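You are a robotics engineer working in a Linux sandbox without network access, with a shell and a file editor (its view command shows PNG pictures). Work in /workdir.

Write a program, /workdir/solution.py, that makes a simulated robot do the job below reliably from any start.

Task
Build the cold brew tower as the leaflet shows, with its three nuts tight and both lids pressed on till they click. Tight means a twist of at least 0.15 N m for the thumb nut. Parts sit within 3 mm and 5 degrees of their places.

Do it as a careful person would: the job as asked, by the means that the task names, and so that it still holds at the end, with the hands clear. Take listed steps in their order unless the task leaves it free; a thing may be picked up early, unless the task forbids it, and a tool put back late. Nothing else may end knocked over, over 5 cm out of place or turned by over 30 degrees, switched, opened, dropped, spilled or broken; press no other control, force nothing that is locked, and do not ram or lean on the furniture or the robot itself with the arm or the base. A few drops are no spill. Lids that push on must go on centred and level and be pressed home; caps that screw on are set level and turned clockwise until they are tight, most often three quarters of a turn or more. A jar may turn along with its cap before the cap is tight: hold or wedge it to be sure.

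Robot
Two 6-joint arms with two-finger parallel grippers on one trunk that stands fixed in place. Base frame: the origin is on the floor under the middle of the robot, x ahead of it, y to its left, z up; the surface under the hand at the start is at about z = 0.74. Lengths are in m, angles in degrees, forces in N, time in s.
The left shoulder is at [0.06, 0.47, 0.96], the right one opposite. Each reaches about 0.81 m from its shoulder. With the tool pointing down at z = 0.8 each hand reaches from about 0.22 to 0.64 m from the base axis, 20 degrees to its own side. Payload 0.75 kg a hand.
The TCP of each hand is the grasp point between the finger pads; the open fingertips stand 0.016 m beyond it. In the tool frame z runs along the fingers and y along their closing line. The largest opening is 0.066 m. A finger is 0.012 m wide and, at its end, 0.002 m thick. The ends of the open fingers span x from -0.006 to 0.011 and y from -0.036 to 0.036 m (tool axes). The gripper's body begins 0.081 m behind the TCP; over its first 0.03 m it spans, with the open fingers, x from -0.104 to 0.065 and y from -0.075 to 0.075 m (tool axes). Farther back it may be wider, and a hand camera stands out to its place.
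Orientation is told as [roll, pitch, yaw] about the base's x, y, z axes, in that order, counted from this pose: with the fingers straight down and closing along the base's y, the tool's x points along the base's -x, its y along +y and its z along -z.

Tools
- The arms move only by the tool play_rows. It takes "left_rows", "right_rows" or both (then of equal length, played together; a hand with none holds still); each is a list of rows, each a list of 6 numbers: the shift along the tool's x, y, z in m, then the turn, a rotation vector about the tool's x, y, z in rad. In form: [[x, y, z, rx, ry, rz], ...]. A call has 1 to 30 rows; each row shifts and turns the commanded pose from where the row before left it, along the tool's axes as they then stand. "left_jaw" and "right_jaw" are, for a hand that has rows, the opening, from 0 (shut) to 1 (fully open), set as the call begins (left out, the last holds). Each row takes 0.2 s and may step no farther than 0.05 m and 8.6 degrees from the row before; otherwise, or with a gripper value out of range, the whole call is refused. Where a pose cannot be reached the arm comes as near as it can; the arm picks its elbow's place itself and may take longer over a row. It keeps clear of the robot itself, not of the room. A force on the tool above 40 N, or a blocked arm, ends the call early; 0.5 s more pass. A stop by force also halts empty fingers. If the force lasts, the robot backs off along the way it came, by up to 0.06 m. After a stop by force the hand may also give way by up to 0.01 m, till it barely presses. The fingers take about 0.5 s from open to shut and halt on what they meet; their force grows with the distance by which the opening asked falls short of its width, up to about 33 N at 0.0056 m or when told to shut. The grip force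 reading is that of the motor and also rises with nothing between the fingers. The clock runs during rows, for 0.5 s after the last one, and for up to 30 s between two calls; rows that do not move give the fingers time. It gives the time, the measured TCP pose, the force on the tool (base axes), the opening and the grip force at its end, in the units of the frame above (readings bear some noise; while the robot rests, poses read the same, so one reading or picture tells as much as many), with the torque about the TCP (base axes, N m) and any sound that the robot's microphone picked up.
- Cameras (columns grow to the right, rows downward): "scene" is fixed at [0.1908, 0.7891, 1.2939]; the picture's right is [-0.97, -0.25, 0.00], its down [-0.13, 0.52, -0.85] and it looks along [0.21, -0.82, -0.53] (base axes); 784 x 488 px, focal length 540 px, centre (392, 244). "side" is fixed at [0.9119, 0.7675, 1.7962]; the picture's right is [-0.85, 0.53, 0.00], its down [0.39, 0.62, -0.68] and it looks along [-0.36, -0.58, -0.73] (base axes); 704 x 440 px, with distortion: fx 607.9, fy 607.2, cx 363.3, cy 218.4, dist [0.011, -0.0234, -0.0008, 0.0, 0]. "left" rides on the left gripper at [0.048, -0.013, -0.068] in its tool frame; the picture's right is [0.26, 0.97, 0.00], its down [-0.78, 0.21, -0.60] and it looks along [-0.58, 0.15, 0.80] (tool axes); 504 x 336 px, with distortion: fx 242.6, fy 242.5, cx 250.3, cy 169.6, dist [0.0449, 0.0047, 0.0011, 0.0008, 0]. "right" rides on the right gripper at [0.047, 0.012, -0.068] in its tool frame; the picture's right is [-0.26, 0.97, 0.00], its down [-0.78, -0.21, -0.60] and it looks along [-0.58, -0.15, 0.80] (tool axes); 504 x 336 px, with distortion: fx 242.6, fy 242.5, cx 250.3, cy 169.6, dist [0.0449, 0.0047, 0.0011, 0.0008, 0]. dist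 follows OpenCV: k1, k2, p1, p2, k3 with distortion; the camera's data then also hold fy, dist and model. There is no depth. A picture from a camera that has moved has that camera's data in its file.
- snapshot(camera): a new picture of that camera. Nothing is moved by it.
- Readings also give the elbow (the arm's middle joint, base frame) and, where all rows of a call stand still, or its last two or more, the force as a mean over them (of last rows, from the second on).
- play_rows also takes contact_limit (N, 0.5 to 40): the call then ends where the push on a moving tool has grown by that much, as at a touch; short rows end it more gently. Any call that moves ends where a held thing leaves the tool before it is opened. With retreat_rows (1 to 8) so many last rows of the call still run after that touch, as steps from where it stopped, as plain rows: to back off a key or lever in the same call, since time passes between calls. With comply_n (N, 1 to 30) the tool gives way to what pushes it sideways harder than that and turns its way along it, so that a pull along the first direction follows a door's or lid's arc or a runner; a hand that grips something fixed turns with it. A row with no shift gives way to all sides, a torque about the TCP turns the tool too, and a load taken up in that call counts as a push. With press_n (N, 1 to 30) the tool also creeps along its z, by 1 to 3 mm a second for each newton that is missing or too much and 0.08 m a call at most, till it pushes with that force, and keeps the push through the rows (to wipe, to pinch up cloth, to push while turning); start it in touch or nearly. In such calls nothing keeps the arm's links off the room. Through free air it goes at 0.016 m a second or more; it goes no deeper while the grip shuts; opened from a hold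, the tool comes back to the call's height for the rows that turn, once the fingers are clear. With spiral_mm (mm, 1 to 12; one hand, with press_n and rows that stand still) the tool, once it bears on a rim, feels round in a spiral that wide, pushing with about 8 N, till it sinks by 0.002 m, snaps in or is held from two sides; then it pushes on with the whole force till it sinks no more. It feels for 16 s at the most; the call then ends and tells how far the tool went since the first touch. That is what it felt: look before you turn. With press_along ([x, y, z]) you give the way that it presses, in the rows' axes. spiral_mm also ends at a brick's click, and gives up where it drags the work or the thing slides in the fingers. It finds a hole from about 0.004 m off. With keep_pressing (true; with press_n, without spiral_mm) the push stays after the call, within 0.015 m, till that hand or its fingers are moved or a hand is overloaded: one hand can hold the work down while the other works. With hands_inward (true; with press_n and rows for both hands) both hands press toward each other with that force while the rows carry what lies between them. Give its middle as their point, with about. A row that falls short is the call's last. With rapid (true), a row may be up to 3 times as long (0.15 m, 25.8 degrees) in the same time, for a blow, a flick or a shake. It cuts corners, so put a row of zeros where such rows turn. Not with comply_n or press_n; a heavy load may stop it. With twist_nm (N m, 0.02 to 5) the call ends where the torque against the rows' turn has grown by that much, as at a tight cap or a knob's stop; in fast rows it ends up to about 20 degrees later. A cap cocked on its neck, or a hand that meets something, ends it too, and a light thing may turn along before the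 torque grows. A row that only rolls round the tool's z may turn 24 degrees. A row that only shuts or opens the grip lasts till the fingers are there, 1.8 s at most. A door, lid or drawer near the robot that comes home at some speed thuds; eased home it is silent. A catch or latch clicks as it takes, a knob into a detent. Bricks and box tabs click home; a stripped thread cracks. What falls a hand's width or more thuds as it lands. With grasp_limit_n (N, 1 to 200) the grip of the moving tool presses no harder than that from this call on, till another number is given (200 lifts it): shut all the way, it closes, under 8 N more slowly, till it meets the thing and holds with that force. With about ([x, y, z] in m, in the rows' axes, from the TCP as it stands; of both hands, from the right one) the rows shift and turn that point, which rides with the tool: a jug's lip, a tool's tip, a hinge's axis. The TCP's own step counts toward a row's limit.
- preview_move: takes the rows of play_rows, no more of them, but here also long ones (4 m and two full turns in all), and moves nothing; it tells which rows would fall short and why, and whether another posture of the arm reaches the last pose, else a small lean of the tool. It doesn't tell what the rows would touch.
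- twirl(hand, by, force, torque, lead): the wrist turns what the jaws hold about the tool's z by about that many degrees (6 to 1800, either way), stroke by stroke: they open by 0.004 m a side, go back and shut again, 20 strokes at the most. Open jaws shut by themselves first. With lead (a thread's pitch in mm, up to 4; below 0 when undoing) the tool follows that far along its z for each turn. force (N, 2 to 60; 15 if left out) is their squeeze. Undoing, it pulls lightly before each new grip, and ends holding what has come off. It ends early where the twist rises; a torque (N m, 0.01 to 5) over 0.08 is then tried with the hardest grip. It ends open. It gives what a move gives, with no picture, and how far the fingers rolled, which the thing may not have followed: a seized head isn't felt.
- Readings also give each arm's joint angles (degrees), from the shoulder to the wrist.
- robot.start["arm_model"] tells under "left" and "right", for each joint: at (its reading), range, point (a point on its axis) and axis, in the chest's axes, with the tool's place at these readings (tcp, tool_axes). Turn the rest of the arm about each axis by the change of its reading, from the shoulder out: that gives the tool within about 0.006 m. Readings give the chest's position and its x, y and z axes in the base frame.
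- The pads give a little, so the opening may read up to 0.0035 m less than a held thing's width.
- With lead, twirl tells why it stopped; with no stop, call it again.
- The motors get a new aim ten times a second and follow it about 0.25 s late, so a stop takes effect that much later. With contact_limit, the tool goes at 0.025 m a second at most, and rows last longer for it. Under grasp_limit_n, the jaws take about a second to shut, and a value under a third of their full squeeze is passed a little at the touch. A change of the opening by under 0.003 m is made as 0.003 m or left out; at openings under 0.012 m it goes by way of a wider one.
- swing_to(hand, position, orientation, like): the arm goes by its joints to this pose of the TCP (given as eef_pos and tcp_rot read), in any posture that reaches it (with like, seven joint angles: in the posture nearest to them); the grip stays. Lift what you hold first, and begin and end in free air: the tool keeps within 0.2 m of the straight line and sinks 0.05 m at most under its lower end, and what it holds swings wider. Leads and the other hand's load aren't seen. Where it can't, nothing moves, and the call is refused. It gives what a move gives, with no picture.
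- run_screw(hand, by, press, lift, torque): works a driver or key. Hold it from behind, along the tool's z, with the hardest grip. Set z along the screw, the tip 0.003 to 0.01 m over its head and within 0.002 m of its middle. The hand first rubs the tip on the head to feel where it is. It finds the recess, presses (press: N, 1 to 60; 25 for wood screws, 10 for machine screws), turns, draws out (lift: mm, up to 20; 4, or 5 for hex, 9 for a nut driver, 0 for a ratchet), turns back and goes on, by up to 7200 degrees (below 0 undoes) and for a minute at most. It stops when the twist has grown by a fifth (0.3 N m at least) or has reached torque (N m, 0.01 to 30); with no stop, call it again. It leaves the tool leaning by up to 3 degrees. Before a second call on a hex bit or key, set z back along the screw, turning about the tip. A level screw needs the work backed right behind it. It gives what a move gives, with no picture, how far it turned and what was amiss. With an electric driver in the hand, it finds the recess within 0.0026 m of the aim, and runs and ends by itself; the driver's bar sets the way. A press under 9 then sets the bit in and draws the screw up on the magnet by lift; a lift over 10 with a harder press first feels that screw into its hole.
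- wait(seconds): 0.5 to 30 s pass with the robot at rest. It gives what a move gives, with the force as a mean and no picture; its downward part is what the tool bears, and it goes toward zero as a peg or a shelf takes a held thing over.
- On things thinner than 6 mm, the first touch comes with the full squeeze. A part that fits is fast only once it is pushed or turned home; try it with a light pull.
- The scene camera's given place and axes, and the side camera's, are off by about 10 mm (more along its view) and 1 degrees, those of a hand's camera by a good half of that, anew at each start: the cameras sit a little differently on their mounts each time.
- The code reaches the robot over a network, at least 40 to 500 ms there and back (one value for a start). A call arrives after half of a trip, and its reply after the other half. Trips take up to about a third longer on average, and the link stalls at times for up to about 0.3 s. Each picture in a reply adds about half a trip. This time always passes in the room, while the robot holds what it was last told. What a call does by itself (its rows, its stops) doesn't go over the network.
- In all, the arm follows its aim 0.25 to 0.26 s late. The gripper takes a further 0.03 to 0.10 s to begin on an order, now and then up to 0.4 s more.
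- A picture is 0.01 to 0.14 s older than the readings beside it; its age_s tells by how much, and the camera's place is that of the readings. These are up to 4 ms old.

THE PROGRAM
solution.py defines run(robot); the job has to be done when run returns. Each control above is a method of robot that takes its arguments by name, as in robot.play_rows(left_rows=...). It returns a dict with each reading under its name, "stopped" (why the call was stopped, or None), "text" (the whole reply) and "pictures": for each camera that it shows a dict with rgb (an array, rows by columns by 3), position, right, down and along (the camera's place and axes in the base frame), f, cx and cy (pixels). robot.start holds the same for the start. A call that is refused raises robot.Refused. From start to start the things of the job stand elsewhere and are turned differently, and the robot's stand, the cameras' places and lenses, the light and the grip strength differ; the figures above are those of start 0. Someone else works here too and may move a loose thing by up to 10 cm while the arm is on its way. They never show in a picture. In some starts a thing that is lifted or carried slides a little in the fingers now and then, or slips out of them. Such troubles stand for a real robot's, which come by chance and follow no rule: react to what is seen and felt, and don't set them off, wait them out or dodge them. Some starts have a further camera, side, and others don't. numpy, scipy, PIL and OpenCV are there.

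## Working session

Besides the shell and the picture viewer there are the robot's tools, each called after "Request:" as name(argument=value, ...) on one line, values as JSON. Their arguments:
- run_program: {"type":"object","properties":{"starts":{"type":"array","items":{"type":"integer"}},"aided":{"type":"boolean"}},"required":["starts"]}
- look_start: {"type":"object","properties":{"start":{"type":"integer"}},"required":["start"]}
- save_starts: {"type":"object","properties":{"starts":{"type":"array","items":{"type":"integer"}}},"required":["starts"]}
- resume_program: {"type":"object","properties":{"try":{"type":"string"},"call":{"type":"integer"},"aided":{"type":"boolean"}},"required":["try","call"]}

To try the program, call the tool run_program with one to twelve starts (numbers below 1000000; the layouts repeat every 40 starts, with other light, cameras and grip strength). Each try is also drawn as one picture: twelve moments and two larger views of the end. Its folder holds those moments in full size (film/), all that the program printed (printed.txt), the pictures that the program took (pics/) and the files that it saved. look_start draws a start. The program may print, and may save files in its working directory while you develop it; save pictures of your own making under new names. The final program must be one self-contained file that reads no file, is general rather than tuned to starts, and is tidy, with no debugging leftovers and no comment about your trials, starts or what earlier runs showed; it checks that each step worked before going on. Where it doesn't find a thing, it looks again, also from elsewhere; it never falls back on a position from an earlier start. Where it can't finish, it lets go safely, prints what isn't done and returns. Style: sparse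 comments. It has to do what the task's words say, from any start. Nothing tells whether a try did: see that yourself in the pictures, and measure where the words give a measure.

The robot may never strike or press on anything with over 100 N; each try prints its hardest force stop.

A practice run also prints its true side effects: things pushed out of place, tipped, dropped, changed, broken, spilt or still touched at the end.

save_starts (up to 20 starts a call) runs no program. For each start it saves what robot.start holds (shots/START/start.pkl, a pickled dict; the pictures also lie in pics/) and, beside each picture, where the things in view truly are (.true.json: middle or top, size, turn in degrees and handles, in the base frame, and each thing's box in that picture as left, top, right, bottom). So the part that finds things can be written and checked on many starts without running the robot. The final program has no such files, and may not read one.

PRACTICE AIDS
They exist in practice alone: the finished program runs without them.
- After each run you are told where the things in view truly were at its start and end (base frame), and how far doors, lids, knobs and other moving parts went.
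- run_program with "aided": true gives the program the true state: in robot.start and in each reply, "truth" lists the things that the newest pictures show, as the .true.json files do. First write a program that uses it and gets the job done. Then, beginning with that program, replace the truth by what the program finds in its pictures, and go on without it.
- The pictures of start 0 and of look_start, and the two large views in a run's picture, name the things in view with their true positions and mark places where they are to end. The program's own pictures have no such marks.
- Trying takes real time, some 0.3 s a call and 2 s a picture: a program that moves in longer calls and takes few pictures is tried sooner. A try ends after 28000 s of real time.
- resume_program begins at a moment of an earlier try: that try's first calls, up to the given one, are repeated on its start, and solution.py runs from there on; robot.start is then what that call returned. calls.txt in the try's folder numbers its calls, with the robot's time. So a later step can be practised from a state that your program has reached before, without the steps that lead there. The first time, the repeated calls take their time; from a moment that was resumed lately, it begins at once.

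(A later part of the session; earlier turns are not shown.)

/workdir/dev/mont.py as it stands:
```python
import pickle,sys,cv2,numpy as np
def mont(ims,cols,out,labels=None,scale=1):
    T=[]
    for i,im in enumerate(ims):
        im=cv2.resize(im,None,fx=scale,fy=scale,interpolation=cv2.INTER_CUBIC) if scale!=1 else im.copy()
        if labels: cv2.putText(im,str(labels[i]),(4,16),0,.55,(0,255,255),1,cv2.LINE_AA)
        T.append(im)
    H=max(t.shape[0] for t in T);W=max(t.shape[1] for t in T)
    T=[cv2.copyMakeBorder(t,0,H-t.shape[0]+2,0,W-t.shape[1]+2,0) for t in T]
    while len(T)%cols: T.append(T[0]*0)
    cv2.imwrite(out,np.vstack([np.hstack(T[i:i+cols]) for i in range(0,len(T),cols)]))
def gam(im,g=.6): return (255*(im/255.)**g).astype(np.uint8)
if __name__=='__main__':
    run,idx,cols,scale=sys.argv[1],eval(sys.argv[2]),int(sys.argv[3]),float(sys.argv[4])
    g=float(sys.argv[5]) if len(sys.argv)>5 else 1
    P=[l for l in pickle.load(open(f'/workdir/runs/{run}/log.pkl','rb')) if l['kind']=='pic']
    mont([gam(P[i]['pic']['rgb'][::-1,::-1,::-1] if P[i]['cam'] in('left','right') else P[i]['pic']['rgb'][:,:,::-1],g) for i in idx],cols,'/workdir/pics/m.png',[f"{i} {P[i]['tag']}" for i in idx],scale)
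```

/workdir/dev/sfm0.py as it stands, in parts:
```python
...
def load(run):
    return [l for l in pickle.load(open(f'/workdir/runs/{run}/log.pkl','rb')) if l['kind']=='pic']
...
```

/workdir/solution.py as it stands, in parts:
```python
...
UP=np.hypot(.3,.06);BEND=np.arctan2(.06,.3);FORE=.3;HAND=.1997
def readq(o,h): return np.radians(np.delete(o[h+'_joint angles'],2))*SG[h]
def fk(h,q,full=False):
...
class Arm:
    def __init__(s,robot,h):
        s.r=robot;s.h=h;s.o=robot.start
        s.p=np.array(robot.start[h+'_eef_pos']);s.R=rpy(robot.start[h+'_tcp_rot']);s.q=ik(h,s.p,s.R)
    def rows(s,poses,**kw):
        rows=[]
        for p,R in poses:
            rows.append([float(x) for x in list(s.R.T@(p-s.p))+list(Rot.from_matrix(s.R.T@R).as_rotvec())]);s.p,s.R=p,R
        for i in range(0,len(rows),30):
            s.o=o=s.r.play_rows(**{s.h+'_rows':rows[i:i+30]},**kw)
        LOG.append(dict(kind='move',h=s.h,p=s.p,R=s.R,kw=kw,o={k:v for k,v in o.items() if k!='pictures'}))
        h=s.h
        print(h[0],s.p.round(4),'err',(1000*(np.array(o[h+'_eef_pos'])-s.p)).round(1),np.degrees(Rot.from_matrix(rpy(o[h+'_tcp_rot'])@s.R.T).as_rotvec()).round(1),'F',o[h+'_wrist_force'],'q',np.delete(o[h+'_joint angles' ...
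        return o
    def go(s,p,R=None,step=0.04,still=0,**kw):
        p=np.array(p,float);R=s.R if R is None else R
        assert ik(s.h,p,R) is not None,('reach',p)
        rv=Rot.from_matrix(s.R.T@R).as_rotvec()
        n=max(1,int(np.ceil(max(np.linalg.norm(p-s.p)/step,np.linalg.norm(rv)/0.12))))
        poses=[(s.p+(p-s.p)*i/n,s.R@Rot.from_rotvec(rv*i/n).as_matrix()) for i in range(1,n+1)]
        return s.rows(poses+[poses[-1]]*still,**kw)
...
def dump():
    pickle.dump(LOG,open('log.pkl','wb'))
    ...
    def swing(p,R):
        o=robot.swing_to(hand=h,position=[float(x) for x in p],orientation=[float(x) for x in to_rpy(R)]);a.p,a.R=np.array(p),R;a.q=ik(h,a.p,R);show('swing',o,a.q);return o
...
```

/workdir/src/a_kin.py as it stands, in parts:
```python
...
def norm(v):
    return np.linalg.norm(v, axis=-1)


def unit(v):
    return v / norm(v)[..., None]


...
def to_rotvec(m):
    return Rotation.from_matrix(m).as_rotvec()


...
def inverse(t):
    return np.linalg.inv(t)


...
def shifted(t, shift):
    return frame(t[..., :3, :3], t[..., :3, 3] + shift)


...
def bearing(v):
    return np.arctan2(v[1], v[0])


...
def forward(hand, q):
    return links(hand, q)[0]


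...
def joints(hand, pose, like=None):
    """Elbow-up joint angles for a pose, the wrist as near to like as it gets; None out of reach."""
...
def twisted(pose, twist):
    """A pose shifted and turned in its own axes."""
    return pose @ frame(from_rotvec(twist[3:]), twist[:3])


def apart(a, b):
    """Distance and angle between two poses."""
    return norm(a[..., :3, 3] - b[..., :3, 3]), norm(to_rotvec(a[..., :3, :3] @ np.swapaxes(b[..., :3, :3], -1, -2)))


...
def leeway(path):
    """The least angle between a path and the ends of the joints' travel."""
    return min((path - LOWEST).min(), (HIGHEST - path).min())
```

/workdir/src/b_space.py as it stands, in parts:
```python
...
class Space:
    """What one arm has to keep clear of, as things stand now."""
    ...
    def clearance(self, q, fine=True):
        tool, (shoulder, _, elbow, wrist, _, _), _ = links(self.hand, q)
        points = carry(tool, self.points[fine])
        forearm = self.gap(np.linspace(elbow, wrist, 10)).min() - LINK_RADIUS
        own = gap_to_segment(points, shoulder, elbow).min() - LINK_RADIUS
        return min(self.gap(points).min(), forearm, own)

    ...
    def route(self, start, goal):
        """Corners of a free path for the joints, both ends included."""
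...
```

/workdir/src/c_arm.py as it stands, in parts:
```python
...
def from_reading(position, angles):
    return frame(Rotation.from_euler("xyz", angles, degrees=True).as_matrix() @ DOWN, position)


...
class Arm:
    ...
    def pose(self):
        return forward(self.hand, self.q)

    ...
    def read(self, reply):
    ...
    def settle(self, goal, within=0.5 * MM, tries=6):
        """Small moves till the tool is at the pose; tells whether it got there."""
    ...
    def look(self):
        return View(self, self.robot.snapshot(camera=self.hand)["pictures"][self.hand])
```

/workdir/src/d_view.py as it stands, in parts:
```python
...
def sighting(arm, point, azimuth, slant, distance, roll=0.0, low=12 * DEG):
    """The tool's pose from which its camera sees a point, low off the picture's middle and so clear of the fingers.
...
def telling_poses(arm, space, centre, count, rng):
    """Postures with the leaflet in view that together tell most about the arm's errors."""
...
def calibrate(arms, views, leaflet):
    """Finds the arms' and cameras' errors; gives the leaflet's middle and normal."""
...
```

```bash
cd /workdir; cat > dev/harness.py <<'E'


# ================================================================ DEV HARNESS (not in the final program)
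import sys as _sys, types as _types, pickle as _pickle, time as _time, traceback as _tb, os as _os
np.set_printoptions(precision=2, suppress=True, linewidth=200)
_mod = _sys.modules.setdefault('sol', _types.ModuleType('sol'))
def _register():
    for _k, _v in list(globals().items()):
        if isinstance(_v, type) and _v.__module__ in (globals().get('__name__'), 'builtins', 'sol') and _k[0] != '_' and _v.__name__ == _k:
            try: _v.__module__ = 'sol'; setattr(_mod, _k, _v)
            except TypeError: pass
class Rec:
    def __init__(s, robot):
        s.r = robot; s.start = robot.start; s.Refused = getattr(robot, 'Refused', Exception); s.n = 0; s.log = []; s.t = robot.start.get('time', 0); s.truth = robot.start.get('truth')
    def __getattr__(s, name):
        if name.startswith('__'): raise AttributeError(name)
        f = getattr(s.r, name)
        def call(**kw):
            s.n += 1
            try: o = f(**kw)
            except Exception as e:
                say('REFUSED', name, repr(e)[:300]); raise
            s.t = o.get('time', s.t)
            if 'truth' in o: s.truth = o['truth']
            s.log.append((s.n, name, kw, {k: v for k, v in o.items() if k not in ('pictures', 'text')}))
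            odd = {k: v for k, v in o.items() if v is not None and k not in ('text', 'time', 'pictures', 'truth', 'chest position', 'chest axes') and not k.startswith(('left_', 'right_')) and 'joints allow' not in k}
            if odd: say('ODD', name, odd)
            return o
        return call
    def __reduce__(s): return (type(None), ())
REC = None; LINES = []; KEEP = []
def say(*a):
    LINES.append(f"[{REC.n if REC else 0} {REC.t if REC else 0:.0f}] " + ' '.join(str(x) for x in a))
    if not REC or getattr(REC, 'loud', False): print(LINES[-1])
def save(name, obj):
    _register(); _pickle.dump(obj, open(name + '.pkl', 'wb'))
def harnessed(fn):
    def run(robot):
        global REC
        REC = Rec(robot); t = _time.time()
        try: fn(REC)
        except BaseException: say(_tb.format_exc()); print(_tb.format_exc()[-900:])
        finally:
            say('real', round(_time.time() - t), 'cpu', round(_time.process_time()))
            open('say.txt', 'w').write('\n'.join(LINES) + '\n'); save('calls', REC.log); save('keep', KEEP); print(LINES[-1])
    return run
E
cat > dev/mk.sh <<'E'
#!/bin/sh
cd /workdir; cat src/*.py dev/harness.py "dev/$1" > solution.py; python3 -m py_compile solution.py
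E
cat > dev/lib.py <<'E'
import glob,sys,types,pickle,json,time
_m=sys.modules.setdefault('sol',types.ModuleType('sol'))
for _f in sorted(glob.glob('/workdir/src/*.py'))+['/workdir/dev/harness.py']: exec(compile(open(_f).read(),_f,'exec'),_m.__dict__)
globals().update({k:v for k,v in _m.__dict__.items() if not k.startswith('__')})
sol=_m
sys.path.insert(0,'/workdir/dev')
from mont import mont,gam
def rundir(n): return glob.glob(f'/workdir/runs/{int(n):03d}_*')[0]
def ld(n,name): return pickle.load(open(f'{rundir(n)}/{name}.pkl','rb'))
def upright(v,g=.7): return gam(np.ascontiguousarray(v.rgb[::-1,::-1,::-1]),g)
E
cat > dev/x1.py <<'E'
PARK = {h: np.radians([s * 12, -22, 105, 0, 85, 0]) for h, s in (("left", 1), ("right", -1))}
@harnessed
def run(robot):
    try: say('read', len(open('/workdir/dev/mk.sh').read()))
    except Exception as e: say('cannot read', e)
    say(_os.getcwd(), _os.cpu_count())
    arms = [Arm(robot, h) for h in SHOULDER]
    arms[0].partner, arms[1].partner = arms[1], arms[0]
    leaflet = (np.array([.79, -.08, .87]), unit(np.array([.87, 0, -.5])))
    rings = [(0.48, -0.02, 0, 0.27, 0, 0.985), (0.7, 0, 0, 0.75, 0, 0.85)]
    def travel(arm, q):
        r = Space(arm, rings, leaflet).route(arm.q, q)
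        for c in r[1:]: arm.go(c)
        say('travel', arm.hand, len(r), np.degrees(arm.q - q), round(apart(arm.pose, forward(arm.hand, q))[0] * 1000, 1))
    for arm in arms:
        arm.swing(arm.q - [0, max(0.02, (1.06 - arm.pose[2, 3]) / 0.45), 0, 0, 0, 0])
    for arm in arms: travel(arm, PARK[arm.hand])
    views = []
    rng = np.random.default_rng(0)
    for arm in arms:
        for q in telling_poses(arm, Space(arm, rings, leaflet), leaflet[0], 11, rng):
            travel(arm, q); views.append(arm.look())
        travel(arm, PARK[arm.hand])
    save('cal', views)
    leaflet = calibrate(arms, views, leaflet)
    say(leaflet, np.degrees(np.std([v.play for v in views], 0)) * 100)
    for a in arms:
        d = inverse(a.nominal_mount) @ a.mount
        say(np.degrees(a.offset), d[:3, 3] * 1000, np.degrees(to_rotvec(d[:3, :3])))
    survey = []; truths = []
    for arm, ys in zip(arms, ((0.47, 0.3, 0.13, -0.02), (-0.62, -0.46, -0.3, -0.14))):
        spots = [(0.36, y) for y in ys] + [(0.56, y) for y in ys[::-1]]
        for x, y in spots:
            space = Space(arm, rings, leaflet); p = np.array([x, y + 0.5 * (leaflet[0][1] + 0.08), 0.76]); best = None
            radial = bearing(p - SHOULDER[arm.hand])
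            for az, sl, d in itertools.product(np.radians([0, -20, 20, -40, 40]), np.radians([15, 25, 35, 45]), (0.25, 0.29, 0.33, 0.38)):
                q = joints(arm.hand, sighting(arm, p, radial + az, sl, d))
                if q is None or leeway(q) < 5 * DEG or q[4] < 15 * DEG or space.clearance(q, False) < 0.025: continue
                cost = d + 0.1 * abs(sl - 22 * DEG) + 0.02 * abs(az)
                if best is None or cost < best[0]: best = (cost, q, d, sl)
            say('survey', x, y, best[2], best[3] / DEG)
            travel(arm, best[1]); survey.append(arm.look()); truths.append(robot.truth)
            if SETTLE:
                for shift in ([0, 0, 0], rng.normal(0, 0.0015, 3), [0, 0, -0.004]):
                    goal = shifted(forward(arm.hand, best[1]) if not any(shift) else goal, shift); e = []
                    for k in range(5):
                        e.append(apart(arm.pose, goal)[0] * 1000); arm.settle(goal, 0.01 * MM, 1)
                    say('settle', np.array(e + [apart(arm.pose, goal)[0] * 1000]), np.degrees(arm.q - joints(arm.hand, goal, arm.q)))
        travel(arm, PARK[arm.hand])
    save('survey', (arms, leaflet, views, survey, truths))
SETTLE = True
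E
dev/mk.sh x1.py; cat > dev/fake0.py <<'E'
from lib import *
import os
os.chdir('/tmp')
class Fake:
    Refused=Exception
    def __init__(s,n):
        s.start=pickle.load(open(f'/workdir/shots/{n}/start.pkl','rb'));s.t=0
        s.q={h:np.radians(np.delete(s.start[h+'_joint angles'],2))*SENSE[h] for h in SHOULDER};s.w={h:.066 for h in SHOULDER}
    def reply(s):
        o={'stopped':None,'time':s.t}
        for h,q in s.q.items():
            q=q+lag(h,q)[0];T=forward(h,q)
            o.update({h+'_joint angles':np.insert(np.degrees(q)*SENSE[h],2,0),h+'_eef_pos':T[:3,3],h+'_tcp_rot':Rotation.from_matrix(T[:3,:3]@DOWN.T).as_euler('xyz',degrees=True),h+'_grip_width':s.w[h],h+'_wrist_force':[0,0,0]})
        return o
    def swing_to(s,hand,position,orientation,like):
        s.q[hand]=joints(hand,from_reading(position,orientation),np.radians(np.delete(like,2))*SENSE[hand]);s.t+=2;return s.reply()
    def play_rows(s,**kw):
        for h in SHOULDER:
            rows=kw.get(h+'_rows')
            if rows is None: continue
            assert 1<=len(rows)<=30
            T=forward(h,s.q[h])
            for r in np.array(rows):
                assert norm(r[:3])<=.05 and norm(r[3:])<=8.6*DEG
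                T=twisted(T,r);s.q[h]=joints(h,T,s.q[h]);assert s.q[h] is not None
            s.t+=.2*len(rows)+.6
        return s.reply()
    def snapshot(s,camera): return {'pictures':s.start['pictures']}
if __name__=='__main__':
    sol.calibrate=lambda a,v,l:l
    exec(open('/workdir/dev/'+sys.argv[1]).read(),sol.__dict__);sol.SETTLE=False
    sol.run(Fake(int(sys.argv[2])))
E
cd dev; python3 fake0.py x1.py 0; cat /tmp/say.txt | cut -c1-120
```

```text
Traceback (most recent call last):
  File "/workdir/dev/harness.py", line 41, in run
    try: fn(REC)
         ~~^^^^^
  File "<string>", line 41, in run
TypeError: 'NoneType' object is not subscriptable

[60 89] real 2 cpu 2
[0 0] read 109
[0 0] /tmp 2
[3 8] travel left 2 [ 0.24 -0.3   0.48  0.01 -0.14  0.5 ] 2.4
[4 11] travel right 2 [-0.24 -0.3   0.48  0.   -0.14 -0.5 ] 2.4
[5 14] travel left 2 [-0.24  0.56 -0.47 -0.1  -0.14  0.5 ] 3.7
[7 16] travel left 2 [-0.24  0.61 -0.48  0.1   0.16 -0.5 ] 4.0
[9 18] travel left 2 [-0.24  0.79 -0.48 -0.1   0.16 -0.5 ] 6.8
[11 21] travel left 2 [ 0.24 -0.79  0.48 -0.1   0.16 -0.5 ] 6.1
[13 23] travel left 2 [ 0.24  0.78  0.48 -0.09  0.15  0.5 ] 10.5
[15 26] travel left 2 [-0.24 -0.78 -0.48  0.1  -0.14  0.5 ] 12.4
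[17 30] travel left 2 [-0.24  0.73  0.48  0.1  -0.15 -0.5 ] 11.3
[19 31] travel left 2 [ 0.24  0.76 -0.48 -0.1   0.16 -0.5 ] 5.9
[21 34] travel left 2 [ 0.24 -0.71  0.48 -0.1  -0.14 -0.5 ] 5.5
[23 36] travel left 2 [-0.24 -0.58  0.49  0.1  -0.14  0.5 ] 3.8
[25 38] travel left 2 [-0.24  0.79 -0.48  0.1   0.16 -0.5 ] 6.6
[27 43] travel left 2 [ 0.24 -0.3   0.48 -0.1   0.15  0.5 ] 3.1
[28 47] travel right 2 [ 0.24  0.57 -0.48 -0.1  -0.14 -0.5 ] 4.2
[30 48] travel right 2 [ 0.24  0.7  -0.48 -0.09  0.16  0.5 ] 4.7
[32 51] travel right 2 [-0.24 -0.55  0.49  0.1  -0.14  0.5 ] 3.3
[34 53] travel right 2 [-0.24  0.8  -0.48  0.1   0.16 -0.5 ] 6.3
[36 55] travel right 2 [-0.24 -0.68  0.48  0.09  0.16 -0.5 ] 4.5
[38 57] travel right 2 [ 0.24  0.77 -0.48 -0.08  0.16 -0.5 ] 5.5
[40 59] travel right 2 [ 0.24 -0.55  0.49  0.09 -0.14  0.5 ] 3.5
[42 63] travel right 2 [ 0.24  0.76 -0.48 -0.1   0.16 -0.5 ] 6.0
[44 65] travel right 2 [-0.24 -0.73  0.49  0.09 -0.14 -0.5 ] 5.0
[47 73] travel right 3 [-0.24  0.8   0.48 -0.1  -0.15  0.5 ] 12.8
[49 75] travel right 2 [ 0.24  0.83 -0.48 -0.1   0.16  0.5 ] 6.9
[51 80] travel right 2 [-0.24 -0.3   0.48  0.1   0.15 -0.5 ] 3.1
[51 80] (array([ 0.79, -0.08,  0.87]), array([ 0.87,  0.  , -0.5 ])) [0. 0. 0. 0. 0. 0.]
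[51 80] [0. 0. 0. 0. 0. 0.] [-0.  0.  0.] [ 0.  0. -0.]
[51 80] [0. 0. 0. 0. 0. 0.] [ 0. -0.  0.] [-0. -0.  0.]
[51 80] survey 0.36 0.47 0.25 25.0
[52 82] travel left 2 [-0.24  0.3   0.48 -0.1  -0.15  0.5 ] 4.5
[53 82] survey 0.36 0.3 0.25 25.0
[54 83] travel left 2 [-0.24  0.38 -0.47  0.1   0.15 -0.5 ] 2.2
[55 83] survey 0.36 0.13 0.29 45.0
[56 85] travel left 2 [-0.24 -0.34  0.49 -0.1  -0.14  0.5 ] 2.8
[57 85] survey 0.36 -0.02 0.38 25.0
[59 89] travel left 3 [-0.24  0.64 -0.48  0.1   0.16 -0.5 ] 3.6
[60 89] Traceback (most recent call last):
  File "/workdir/dev/harness.py", line 41, in run
    try: fn(REC)
         ~~^^^^^
  File "<string>", line 41, in run
TypeError: 'NoneType' object is not subscriptable

[60 89] real 2 cpu 2
```

```bash
cd /workdir; sed -i 's/np.radians(\[15, 25, 35, 45\]), (0.25, 0.29, 0.33, 0.38)/np.radians([15, 25, 35, 45, 55]), (0.25, 0.29, 0.33, 0.38, 0.44)/; s/            say(.survey., x, y/            if best is None: continue\n&/; s/if SETTLE:/if SETTLE and len(survey) % 3 == 0:/' dev/x1.py; dev/mk.sh x1.py; cd dev; for s in 8 14 20 23; do python3 fake0.py x1.py $s; done
```

```text
[90 120] real 3 cpu 4
[89 123] real 3 cpu 4
[89 122] real 3 cpu 4
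[92 121] real 3 cpu 4
```

Request:
run_program(starts=[8,14,20,23], aided=true)

```text
start 8: the program ran to its end; ended at 266 s after 167 calls; force stops 0; side effects: none; picture: runs/008_start8/film.png
truly, at the start (base frame, m): tower base middle [0.535, 0.128, 0.858], turned -170.0 degrees; bamboo sleeve middle [0.615, 0.519, 0.792], turned 91.0 degrees; bamboo sleeve middle [0.616, 0.469, 0.792], turned 91.0 degrees; bamboo sleeve middle [0.616, 0.419, 0.792], turned 91.0 degrees; bamboo sleeve middle [0.617, 0.369, 0.792], turned 91.0 degrees; bamboo sleeve middle [0.618, 0.319, 0.792], turned 91.0 degrees; bamboo sleeve middle [0.618, 0.269, 0.792], turned 91.0 degrees; round shelf middle [0.409, 0.47, 0.759], turned -89.0 degrees; round shelf middle [0.411, 0.312, 0.759], turned -89.0 degrees; cork coaster middle [0.419, -0.087, 0.751], turned 34.0 degrees; coffee beaker middle [0.587, -0.11, 0.775], turned -96.0 degrees; narrow brew cup middle [0.725, -0.255, 0.772], turned -161.0 degrees; filter disc middle [0.473, -0.403, 0.771], turned -57.0 degrees; wide water tank middle [0.509, -0.222, 0.781], turned 95.0 degrees; drip needle middle [0.486, -0.29, 0.789], turned 87.0 degrees; thumb nut middle [0.536, 0.472, 0.754], turned 91.0 degrees
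truly, at the end (base frame, m): tower base middle [0.535, 0.128, 0.858], turned -170.0 degrees; bamboo sleeve middle [0.615, 0.519, 0.792], turned 91.0 degrees; bamboo sleeve middle [0.616, 0.469, 0.792], turned 91.0 degrees; bamboo sleeve middle [0.616, 0.419, 0.792], turned 91.0 degrees; bamboo sleeve middle [0.617, 0.369, 0.792], turned 91.0 degrees; bamboo sleeve middle [0.618, 0.319, 0.792], turned 91.0 degrees; bamboo sleeve middle [0.618, 0.269, 0.792], turned 91.0 degrees; round shelf middle [0.409, 0.47, 0.759], turned -89.0 degrees; round shelf middle [0.411, 0.312, 0.759], turned -89.0 degrees; cork coaster middle [0.419, -0.087, 0.751], turned 34.0 degrees; coffee beaker middle [0.587, -0.11, 0.775], turned -96.0 degrees; narrow brew cup middle [0.725, -0.255, 0.772], turned -161.0 degrees; filter disc middle [0.473, -0.403, 0.771], turned -57.0 degrees; wide water tank middle [0.509, -0.222, 0.781], turned 95.0 degrees; drip needle middle [0.486, -0.29, 0.789], turned 87.0 degrees; thumb nut middle [0.536, 0.472, 0.754], turned 91.0 degrees
.04  0.02 -0.29  0.02  0.15  0.04]
[98 168] settle [5.39 0.86 1.27 0.66 1.08 1.21] [ 0.02  0.17 -0.12  0.02 -0.1  -0.03]
[98 168] survey 0.56 0.3 0.25 25.0
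[99 170] travel left 2 [ 0.06 -0.09  0.24 -0.17 -0.02  0.36] 1.1
[100 170] ODD snapshot {'taken': ''}
[100 170] survey 0.56 0.47 0.25 25.0
[101 173] travel left 2 [-0.06  0.03  0.1   0.16 -0.04 -0.32] 1.0
[102 173] ODD snapshot {'taken': ''}
[103 177] travel left 2 [ 0.    0.14 -0.09 -0.22  0.13 -0.13] 0.8
[103 177] survey 0.36 -0.62 0.25 25.0
[104 179] travel right 2 [ 0.04 -0.27  0.03 -0.05 -0.01 -0.33] 1.0
[105 179] ODD snapshot {'taken': ''}
[110 186] settle [1.   0.9  1.   0.58 0.64 1.27] [-0.01 -0.02  0.16  0.08  0.05  0.36]
[115 192] settle [0.55 1.01 0.33 0.36 0.14 0.32] [ 0.06  0.06 -0.08 -0.12  0.02  0.25]
[120 199] settle [4.08 0.29 0.66 1.23 0.54 0.6 ] [ 0.01  0.04  0.08 -0.04 -0.08  0.05]
[120 199] survey 0.36 -0.46 0.25 25.0
[121 201] travel right 2 [-0.24 -0.24  0.19  0.14 -0.15 -0.45] 0.7
[122 201] ODD snapshot {'taken': ''}
[122 201] survey 0.36 -0.3 0.25 35.0
[123 204] travel right 2 [-0.15 -0.36  0.25  0.1  -0.02 -0.33] 1.3
[124 204] ODD snapshot {'taken': ''}
[124 204] survey 0.36 -0.14 0.33 45.0
[125 207] travel right 2 [-0.13 -0.09  0.32  0.17 -0.09  0.13] 2.0
[126 207] ODD snapshot {'taken': ''}
[131 214] settle [2.04 0.93 0.75 0.33 1.36 0.23] [ 0.06 -0.01  0.07 -0.14 -0.17  0.28]
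[136 220] settle [0.71 2.39 0.5  1.2  0.94 0.57] [ 0.09 -0.    0.02 -0.11  0.11  0.08]
[141 227] settle [3.78 1.98 0.64 0.77 1.07 1.01] [ 0.03 -0.06  0.01  0.36 -0.04 -0.2 ]
[141 227] survey 0.56 -0.14 0.38 25.0
[143 232] travel right 3 [-0.1  -0.18  0.33 -0.05  0.13 -0.01] 1.8
[144 232] ODD snapshot {'taken': ''}
[144 232] survey 0.56 -0.3 0.29 45.0
[146 237] travel right 3 [-0.19 -0.08 -0.14  0.18  0.34 -0.33] 1.7
[147 237] ODD snapshot {'taken': ''}
[147 237] survey 0.56 -0.46 0.25 25.0
[148 241] travel right 2 [-0.09 -0.01  0.13  0.07 -0.06  0.09] 0.8
[149 241] ODD snapshot {'taken': ''}
[154 248] settle [0.83 0.71 0.58 0.37 0.19 1.52] [ 0.03 -0.11  0.16  0.05  0.19 -0.03]
[159 254] settle [2.21 1.55 0.8  0.91 1.05 3.76] [-0.27  0.18  0.43  0.36 -0.2  -0.31]
[164 260] settle [1.86 2.19 0.87 0.68 0.82 0.86] [-0.04  0.08 -0.09 -0.17  0.06 -0.  ]
[164 260] survey 0.56 -0.62 0.25 25.0
[165 263] travel right 2 [ 0.01  0.02  0.03 -0.13 -0.14  0.32] 0.6
[166 263] ODD snapshot {'taken': ''}
[167 266] travel right 2 [-0.03  0.23 -0.2  -0.06  0.11  0.33] 0.8
[167 266] real 165 cpu 10
[167 266] real 165 cpu 10

start 14: the program ran to its end; ended at 211 s after 165 calls; force stops 0; side effects: none; picture: runs/008_start14/film.png
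truly, at the start (base frame, m): tower base middle [0.391, -0.173, 0.858], turned -158.0 degrees; bamboo sleeve middle [0.565, 0.25, 0.792], turned 90.0 degrees; bamboo sleeve middle [0.565, 0.2, 0.792], turned 90.0 degrees; bamboo sleeve middle [0.565, 0.15, 0.792], turned 90.0 degrees; bamboo sleeve middle [0.565, 0.1, 0.792], turned 90.0 degrees; bamboo sleeve middle [0.565, 0.05, 0.792], turned 90.0 degrees; bamboo sleeve middle [0.565, 0.0, 0.792], turned 90.0 degrees; round shelf middle [0.358, 0.204, 0.759], turned -90.0 degrees; round shelf middle [0.358, 0.046, 0.759], turned -90.0 degrees; cork coaster middle [0.361, -0.382, 0.751], turned 138.0 degrees; coffee beaker middle [0.571, -0.365, 0.775], turned -151.0 degrees; narrow brew cup middle [0.547, -0.445, 0.777], turned 51.0 degrees; filter disc middle [0.46, -0.436, 0.776], turned -23.0 degrees; wide water tank middle [0.461, -0.657, 0.776], turned -107.0 degrees; drip needle middle [0.446, -0.559, 0.789], turned 90.0 degrees; thumb nut middle [0.485, 0.205, 0.754], turned 90.0 degrees
truly, at the end (base frame, m): tower base middle [0.391, -0.173, 0.858], turned -158.0 degrees; bamboo sleeve middle [0.565, 0.25, 0.792], turned 90.0 degrees; bamboo sleeve middle [0.565, 0.2, 0.792], turned 90.0 degrees; bamboo sleeve middle [0.565, 0.15, 0.792], turned 90.0 degrees; bamboo sleeve middle [0.565, 0.1, 0.792], turned 90.0 degrees; bamboo sleeve middle [0.565, 0.05, 0.792], turned 90.0 degrees; bamboo sleeve middle [0.565, 0.0, 0.792], turned 90.0 degrees; round shelf middle [0.358, 0.204, 0.759], turned -90.0 degrees; round shelf middle [0.358, 0.046, 0.759], turned -90.0 degrees; cork coaster middle [0.361, -0.382, 0.751], turned 138.0 degrees; coffee beaker middle [0.571, -0.365, 0.775], turned -151.0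 degrees; narrow brew cup middle [0.547, -0.445, 0.777], turned 51.0 degrees; filter disc middle [0.46, -0.436, 0.776], turned -23.0 degrees; wide water tank middle [0.461, -0.657, 0.776], turned -107.0 degrees; drip needle middle [0.446, -0.559, 0.789], turned 90.0 degrees; thumb nut middle [0.485, 0.205, 0.754], turned 90.0 degrees
[-0.11  0.23 -0.2  -0.08  0.12 -0.02]
[95 132] settle [3.2  2.81 1.84 1.23 3.4  3.24] [ 0.09  0.36 -0.12 -0.11  0.72 -0.03]
[95 132] survey 0.56 0.3 0.25 35.0
[97 136] travel left 3 [-0.22  0.15 -0.41  0.09  0.21  0.05] 2.0
[98 136] ODD snapshot {'taken': ''}
[98 136] survey 0.56 0.47 0.25 25.0
[99 139] travel left 2 [-0.04  0.    0.04  0.2  -0.17 -0.27] 0.5
[100 139] ODD snapshot {'taken': ''}
[101 141] travel left 2 [ 0.26 -0.07  0.12 -0.14 -0.12  0.25] 0.9
[101 141] survey 0.36 -0.62 0.25 25.0
[102 144] travel right 2 [ 0.   -0.43  0.39  0.2  -0.12 -0.31] 1.8
[103 144] ODD snapshot {'taken': ''}
[108 149] settle [1.77 0.82 0.85 0.68 0.52 0.22] [-0.02 -0.01  0.05  0.   -0.05 -0.26]
[113 154] settle [1.54 0.64 1.27 1.22 0.51 0.72] [-0.02  0.18 -0.12  0.    0.   -0.1 ]
[118 159] settle [3.65 1.15 1.13 0.73 0.14 1.2 ] [ 0.11 -0.01 -0.23 -0.34  0.19  0.46]
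[118 159] survey 0.36 -0.46 0.25 25.0
[119 161] travel right 2 [ 0.09  0.02 -0.15  0.12  0.06 -0.1 ] 1.2
[120 161] ODD snapshot {'taken': ''}
[120 161] survey 0.36 -0.3 0.25 25.0
[121 162] travel right 2 [-0.33 -0.34 -0.01  0.01  0.11  0.35] 2.1
[122 162] ODD snapshot {'taken': ''}
[122 162] survey 0.36 -0.14 0.29 35.0
[123 164] travel right 2 [ 0.13 -0.04  0.09 -0.1  -0.07  0.04] 0.6
[124 164] ODD snapshot {'taken': ''}
[129 169] settle [0.57 0.61 0.96 1.05 1.03 0.77] [ 0.17 -0.06 -0.06 -0.22  0.23 -0.04]
[134 174] settle [0.84 1.25 0.78 0.73 1.6  0.68] [-0.06 -0.04 -0.04  0.05 -0.06  0.08]
[139 179] settle [4.48 2.57 0.22 1.49 1.25 0.25] [-0.04  0.05 -0.    0.15  0.02 -0.47]
[139 179] survey 0.56 -0.14 0.33 45.0
[142 186] travel right 4 [-0.03  0.17 -0.02  0.14  0.11 -0.31] 1.0
[143 186] ODD snapshot {'taken': ''}
[143 186] survey 0.56 -0.3 0.25 25.0
[144 189] travel right 2 [ 0.03 -0.25  0.12 -0.03  0.02  0.45] 1.5
[145 189] ODD snapshot {'taken': ''}
[145 189] survey 0.56 -0.46 0.25 25.0
[146 191] travel right 2 [-0.06 -0.26  0.51  0.14 -0.2  -0.53] 1.8
[147 191] ODD snapshot {'taken': ''}
[152 196] settle [1.82 1.06 0.12 1.76 0.98 0.37] [-0.07  0.05 -0.07  0.04  0.1   0.01]
[157 201] settle [1.75 1.05 0.37 0.43 0.76 0.81] [-0.    0.06 -0.06 -0.04  0.3  -0.32]
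[162 206] settle [3.91 1.8  1.45 0.96 1.96 0.86] [ 0.05  0.02 -0.15 -0.36  0.16  0.32]
[162 206] survey 0.56 -0.62 0.25 25.0
[163 208] travel right 2 [-0.24 -0.19  0.5   0.11 -0.22 -0.17] 2.3
[164 208] ODD snapshot {'taken': ''}
[165 210] travel right 2 [-0.4  -0.2   0.09  0.29  0.08 -0.31] 1.4
[165 210] real 138 cpu 10
[165 210] real 138 cpu 10

start 20: the program ran to its end; ended at 254 s after 165 calls; force stops 0; side effects: none; picture: runs/008_start20/film.png
truly, at the start (base frame, m): tower base middle [0.57, 0.004, 0.858], turned -109.0 degrees; bamboo sleeve middle [0.605, 0.405, 0.792], turned 88.0 degrees; bamboo sleeve middle [0.603, 0.355, 0.792], turned 88.0 degrees; bamboo sleeve middle [0.601, 0.305, 0.792], turned 88.0 degrees; bamboo sleeve middle [0.599, 0.255, 0.792], turned 88.0 degrees; bamboo sleeve middle [0.596, 0.205, 0.792], turned 88.0 degrees; bamboo sleeve middle [0.594, 0.155, 0.792], turned 88.0 degrees; round shelf middle [0.396, 0.368, 0.759], turned -92.0 degrees; round shelf middle [0.389, 0.21, 0.759], turned -92.0 degrees; cork coaster middle [0.402, -0.188, 0.751], turned 167.0 degrees; coffee beaker middle [0.565, -0.225, 0.775], turned -18.0 degrees; narrow brew cup middle [0.727, -0.271, 0.772], turned 108.0 degrees; filter disc middle [0.426, -0.303, 0.776], turned -69.0 degrees; wide water tank middle [0.685, -0.512, 0.776], turned 113.0 degrees; drip needle middle [0.479, -0.402, 0.789], turned 90.0 degrees; thumb nut middle [0.523, 0.363, 0.754], turned 88.0 degrees
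truly, at the end (base frame, m): tower base middle [0.57, 0.004, 0.858], turned -109.0 degrees; bamboo sleeve middle [0.605, 0.405, 0.792], turned 88.0 degrees; bamboo sleeve middle [0.603, 0.355, 0.792], turned 88.0 degrees; bamboo sleeve middle [0.601, 0.305, 0.792], turned 88.0 degrees; bamboo sleeve middle [0.599, 0.255, 0.792], turned 88.0 degrees; bamboo sleeve middle [0.596, 0.205, 0.792], turned 88.0 degrees; bamboo sleeve middle [0.594, 0.155, 0.792], turned 88.0 degrees; round shelf middle [0.396, 0.368, 0.759], turned -92.0 degrees; round shelf middle [0.389, 0.21, 0.759], turned -92.0 degrees; cork coaster middle [0.402, -0.188, 0.751], turned 167.0 degrees; coffee beaker middle [0.565, -0.225, 0.775], turned -18.0 degrees; narrow brew cup middle [0.727, -0.271, 0.772], turned 108.0 degrees; filter disc middle [0.426, -0.303, 0.776], turned -69.0 degrees; wide water tank middle [0.685, -0.512, 0.776], turned 113.0 degrees; drip needle middle [0.479, -0.402, 0.789], turned 90.0 degrees; thumb nut middle [0.523, 0.363, 0.754], turned 88.0 degrees
[ 0.02 -0.05  0.11  0.07  0.11 -0.22]
[96 160] settle [3.89 0.73 0.95 0.61 0.59 0.74] [-0.04  0.03 -0.05  0.08  0.25 -0.06]
[96 160] survey 0.56 0.3 0.25 25.0
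[97 163] travel left 2 [ 0.11  0.01  0.06 -0.03 -0.05  0.05] 0.8
[98 163] ODD snapshot {'taken': ''}
[98 163] survey 0.56 0.47 0.25 25.0
[99 166] travel left 2 [ 0.2  -0.1  -0.35  0.06  0.28  0.62] 3.2
[100 166] ODD snapshot {'taken': ''}
[101 169] travel left 2 [ 0.06  0.19 -0.33 -0.18  0.16 -0.23] 1.3
[101 169] survey 0.36 -0.62 0.25 25.0
[102 171] travel right 2 [-0.37 -0.12  0.15  0.24 -0.02 -0.7 ] 1.0
[103 171] ODD snapshot {'taken': ''}
[108 178] settle [1.04 1.09 0.41 0.44 0.8  1.1 ] [ 0.08  0.06 -0.07  0.13 -0.14  0.35]
[113 184] settle [2.35 2.13 0.58 1.35 0.53 0.42] [-0.05  0.2  -0.22 -0.01  0.45 -0.09]
[118 190] settle [4.15 1.14 1.88 1.64 1.25 0.67] [-0.14  0.06  0.04  0.05 -0.06 -0.27]
[118 190] survey 0.36 -0.46 0.25 25.0
[119 192] travel right 2 [ 0.1  -0.2   0.36 -0.09 -0.12  0.67] 1.9
[120 192] ODD snapshot {'taken': ''}
[120 192] survey 0.36 -0.3 0.25 35.0
[121 195] travel right 2 [-0.18 -0.16  0.15  0.17  0.03 -0.49] 0.8
[122 195] ODD snapshot {'taken': ''}
[122 195] survey 0.36 -0.14 0.38 25.0
[124 200] travel right 3 [ 0.14 -0.21  0.59 -0.09 -0.73  0.43] 1.9
[125 200] ODD snapshot {'taken': ''}
[130 206] settle [1.85 1.54 1.03 1.34 1.58 1.18] [-0.22  0.1  -0.09  0.08  0.11 -0.24]
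[135 212] settle [1.9  0.85 1.15 2.94 0.91 2.03] [ 0.1  -0.02  0.31  0.05 -0.02  0.01]
[140 219] settle [2.91 1.83 0.53 2.55 1.5  2.25] [ 0.07 -0.26 -0.01  0.24 -0.12 -0.03]
[140 219] survey 0.56 -0.14 0.38 25.0
[141 221] travel right 2 [-0.08 -0.35  0.56  0.1  -0.25  0.17] 0.9
[142 221] ODD snapshot {'taken': ''}
[142 221] survey 0.56 -0.3 0.25 45.0
[144 226] travel right 3 [ 0.04 -0.02  0.32  0.15 -0.29 -0.46] 1.5
[145 226] ODD snapshot {'taken': ''}
[145 226] survey 0.56 -0.46 0.25 25.0
[146 230] travel right 2 [ 0.11 -0.01 -0.09  0.15  0.05 -0.02] 1.5
[147 230] ODD snapshot {'taken': ''}
[152 236] settle [1.52 1.53 0.92 1.37 1.23 1.14] [ 0.01  0.26 -0.2  -0.08  0.31  0.09]
[157 243] settle [2.24 1.4  2.65 0.99 1.94 1.26] [ 0.01 -0.08 -0.08 -0.11 -0.09  0.33]
[162 249] settle [5.03 0.58 2.62 2.28 1.77 2.91] [ 0.04 -0.37  0.01 -0.04  0.2  -0.2 ]
[162 249] survey 0.56 -0.62 0.25 25.0
[163 251] travel right 2 [-0.03  0.02  0.38 -0.1  -0.26  0.28] 2.4
[164 251] ODD snapshot {'taken': ''}
[165 254] travel right 2 [-0.29  0.25  0.12  0.23 -0.23 -0.16] 2.1
[165 254] real 160 cpu 10
[165 254] real 160 cpu 10

start 23: the program ran to its end; ended at 266 s after 166 calls; force stops 0; side effects: none; picture: runs/008_start23/film.png
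truly, at the start (base frame, m): tower base middle [0.42, -0.015, 0.858], turned 83.0 degrees; bamboo sleeve middle [0.57, 0.436, 0.792], turned 89.0 degrees; bamboo sleeve middle [0.569, 0.386, 0.792], turned 89.0 degrees; bamboo sleeve middle [0.569, 0.336, 0.792], turned 89.0 degrees; bamboo sleeve middle [0.568, 0.286, 0.792], turned 89.0 degrees; bamboo sleeve middle [0.568, 0.236, 0.792], turned 89.0 degrees; bamboo sleeve middle [0.567, 0.186, 0.792], turned 89.0 degrees; round shelf middle [0.362, 0.392, 0.759], turned -91.0 degrees; round shelf middle [0.361, 0.234, 0.759], turned -91.0 degrees; cork coaster middle [0.279, -0.226, 0.751], turned -28.0 degrees; coffee beaker middle [0.566, -0.192, 0.775], turned -120.0 degrees; narrow brew cup middle [0.641, -0.346, 0.772], turned 89.0 degrees; filter disc middle [0.443, -0.308, 0.776], turned -44.0 degrees; wide water tank middle [0.506, -0.408, 0.781], turned 147.0 degrees; drip needle middle [0.431, -0.424, 0.789], turned 90.0 degrees; thumb nut middle [0.489, 0.392, 0.754], turned 89.0 degrees
truly, at the end (base frame, m): tower base middle [0.42, -0.015, 0.858], turned 83.0 degrees; bamboo sleeve middle [0.57, 0.436, 0.792], turned 89.0 degrees; bamboo sleeve middle [0.569, 0.386, 0.792], turned 89.0 degrees; bamboo sleeve middle [0.569, 0.336, 0.792], turned 89.0 degrees; bamboo sleeve middle [0.568, 0.286, 0.792], turned 89.0 degrees; bamboo sleeve middle [0.568, 0.236, 0.792], turned 89.0 degrees; bamboo sleeve middle [0.567, 0.186, 0.792], turned 89.0 degrees; round shelf middle [0.362, 0.392, 0.759], turned -91.0 degrees; round shelf middle [0.361, 0.234, 0.759], turned -91.0 degrees; cork coaster middle [0.279, -0.226, 0.751], turned -28.0 degrees; coffee beaker middle [0.566, -0.192, 0.775],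 turned -120.0 degrees; narrow brew cup middle [0.641, -0.346, 0.772], turned 89.0 degrees; filter disc middle [0.443, -0.308, 0.776], turned -44.0 degrees; wide water tank middle [0.506, -0.408, 0.781], turned 147.0 degrees; drip needle middle [0.431, -0.424, 0.789], turned 90.0 degrees; thumb nut middle [0.489, 0.392, 0.754], turned 89.0 degrees
-0.02  0.16 -0.27  0.05  0.02 -0.03]
[97 165] settle [4.11 2.17 3.76 0.86 2.45 1.54] [ 0.17 -0.08  0.01  0.06  0.16  0.25]
[97 165] survey 0.56 0.3 0.25 25.0
[98 168] travel left 2 [-0.02 -0.18  0.26  0.01 -0.24 -0.25] 0.4
[99 168] ODD snapshot {'taken': ''}
[99 168] survey 0.56 0.47 0.25 25.0
[100 171] travel left 2 [ 0.16 -0.7   0.53 -0.16 -0.04  0.46] 3.6
[101 171] ODD snapshot {'taken': ''}
[102 175] travel left 2 [-0.36  0.02 -0.08 -0.05  0.   -0.66] 2.0
[102 175] survey 0.36 -0.62 0.25 25.0
[103 177] travel right 2 [-0.45  0.19 -0.34 -0.25  0.34 -0.41] 3.0
[104 177] ODD snapshot {'taken': ''}
[109 184] settle [3.01 2.31 0.41 1.56 1.12 0.64] [ 0.03  0.2  -0.14  0.05  0.06 -0.18]
[114 191] settle [1.87 1.38 1.12 0.96 0.63 1.39] [ 0.09 -0.08  0.01  0.09  0.3  -0.  ]
[119 198] settle [4.63 1.73 1.59 1.52 0.7  2.28] [-0.19 -0.33 -0.1   0.05  0.13 -0.02]
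[119 198] survey 0.36 -0.46 0.25 25.0
[120 200] travel right 2 [ 0.19  0.04  0.19 -0.14 -0.34 -0.15] 1.2
[121 200] ODD snapshot {'taken': ''}
[121 200] survey 0.36 -0.3 0.25 35.0
[122 203] travel right 2 [ 0.37 -0.57  0.27 -0.51  0.22  0.38] 2.6
[123 203] ODD snapshot {'taken': ''}
[123 203] survey 0.36 -0.14 0.33 45.0
[124 205] travel right 2 [-0.54 -0.54  0.1   0.28  0.51 -0.75] 3.0
[125 205] ODD snapshot {'taken': ''}
[130 213] settle [3.02 2.9  2.   0.84 1.33 1.43] [ 0.22  0.15 -0.22 -0.19 -0.08  0.08]
[135 219] settle [1.65 0.58 0.9  1.33 0.88 1.26] [ 0.18  0.05 -0.09  0.08  0.17 -0.06]
[140 226] settle [4.32 1.46 1.63 1.21 1.48 1.47] [ 0.   -0.02  0.03  0.29  0.32 -0.52]
[140 226] survey 0.56 -0.14 0.44 25.0
[142 231] travel right 3 [-0.04 -0.13  0.17  0.02 -0.16  0.03] 0.3
[143 231] ODD snapshot {'taken': ''}
[143 231] survey 0.56 -0.3 0.25 35.0
[145 236] travel right 3 [-0.07 -0.15  0.66  0.05 -0.53 -0.29] 2.5
[146 236] ODD snapshot {'taken': ''}
[146 236] survey 0.56 -0.46 0.25 25.0
[147 240] travel right 2 [-0.06  0.01  0.03  0.15  0.1  -0.02] 0.5
[148 240] ODD snapshot {'taken': ''}
[153 247] settle [0.46 1.57 1.37 1.97 0.83 2.2 ] [ 0.02  0.02  0.27 -0.27 -0.08  0.19]
[158 254] settle [3.39 0.88 0.52 0.51 0.33 0.26] [ 0.02  0.01  0.03 -0.02 -0.02 -0.05]
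[163 260] settle [3.78 0.4  0.33 1.06 0.45 0.9 ] [-0.13  0.08 -0.15  0.21  0.03 -0.36]
[163 260] survey 0.56 -0.62 0.25 25.0
[164 262] travel right 2 [ 0.08  0.11 -0.28 -0.19  0.27  0.38] 0.5
[165 262] ODD snapshot {'taken': ''}
[166 266] travel right 2 [-0.25  0.01  0.03  0.02 -0.09 -0.29] 1.2
[166 266] real 167 cpu 10
[166 266] real 167 cpu 10
```

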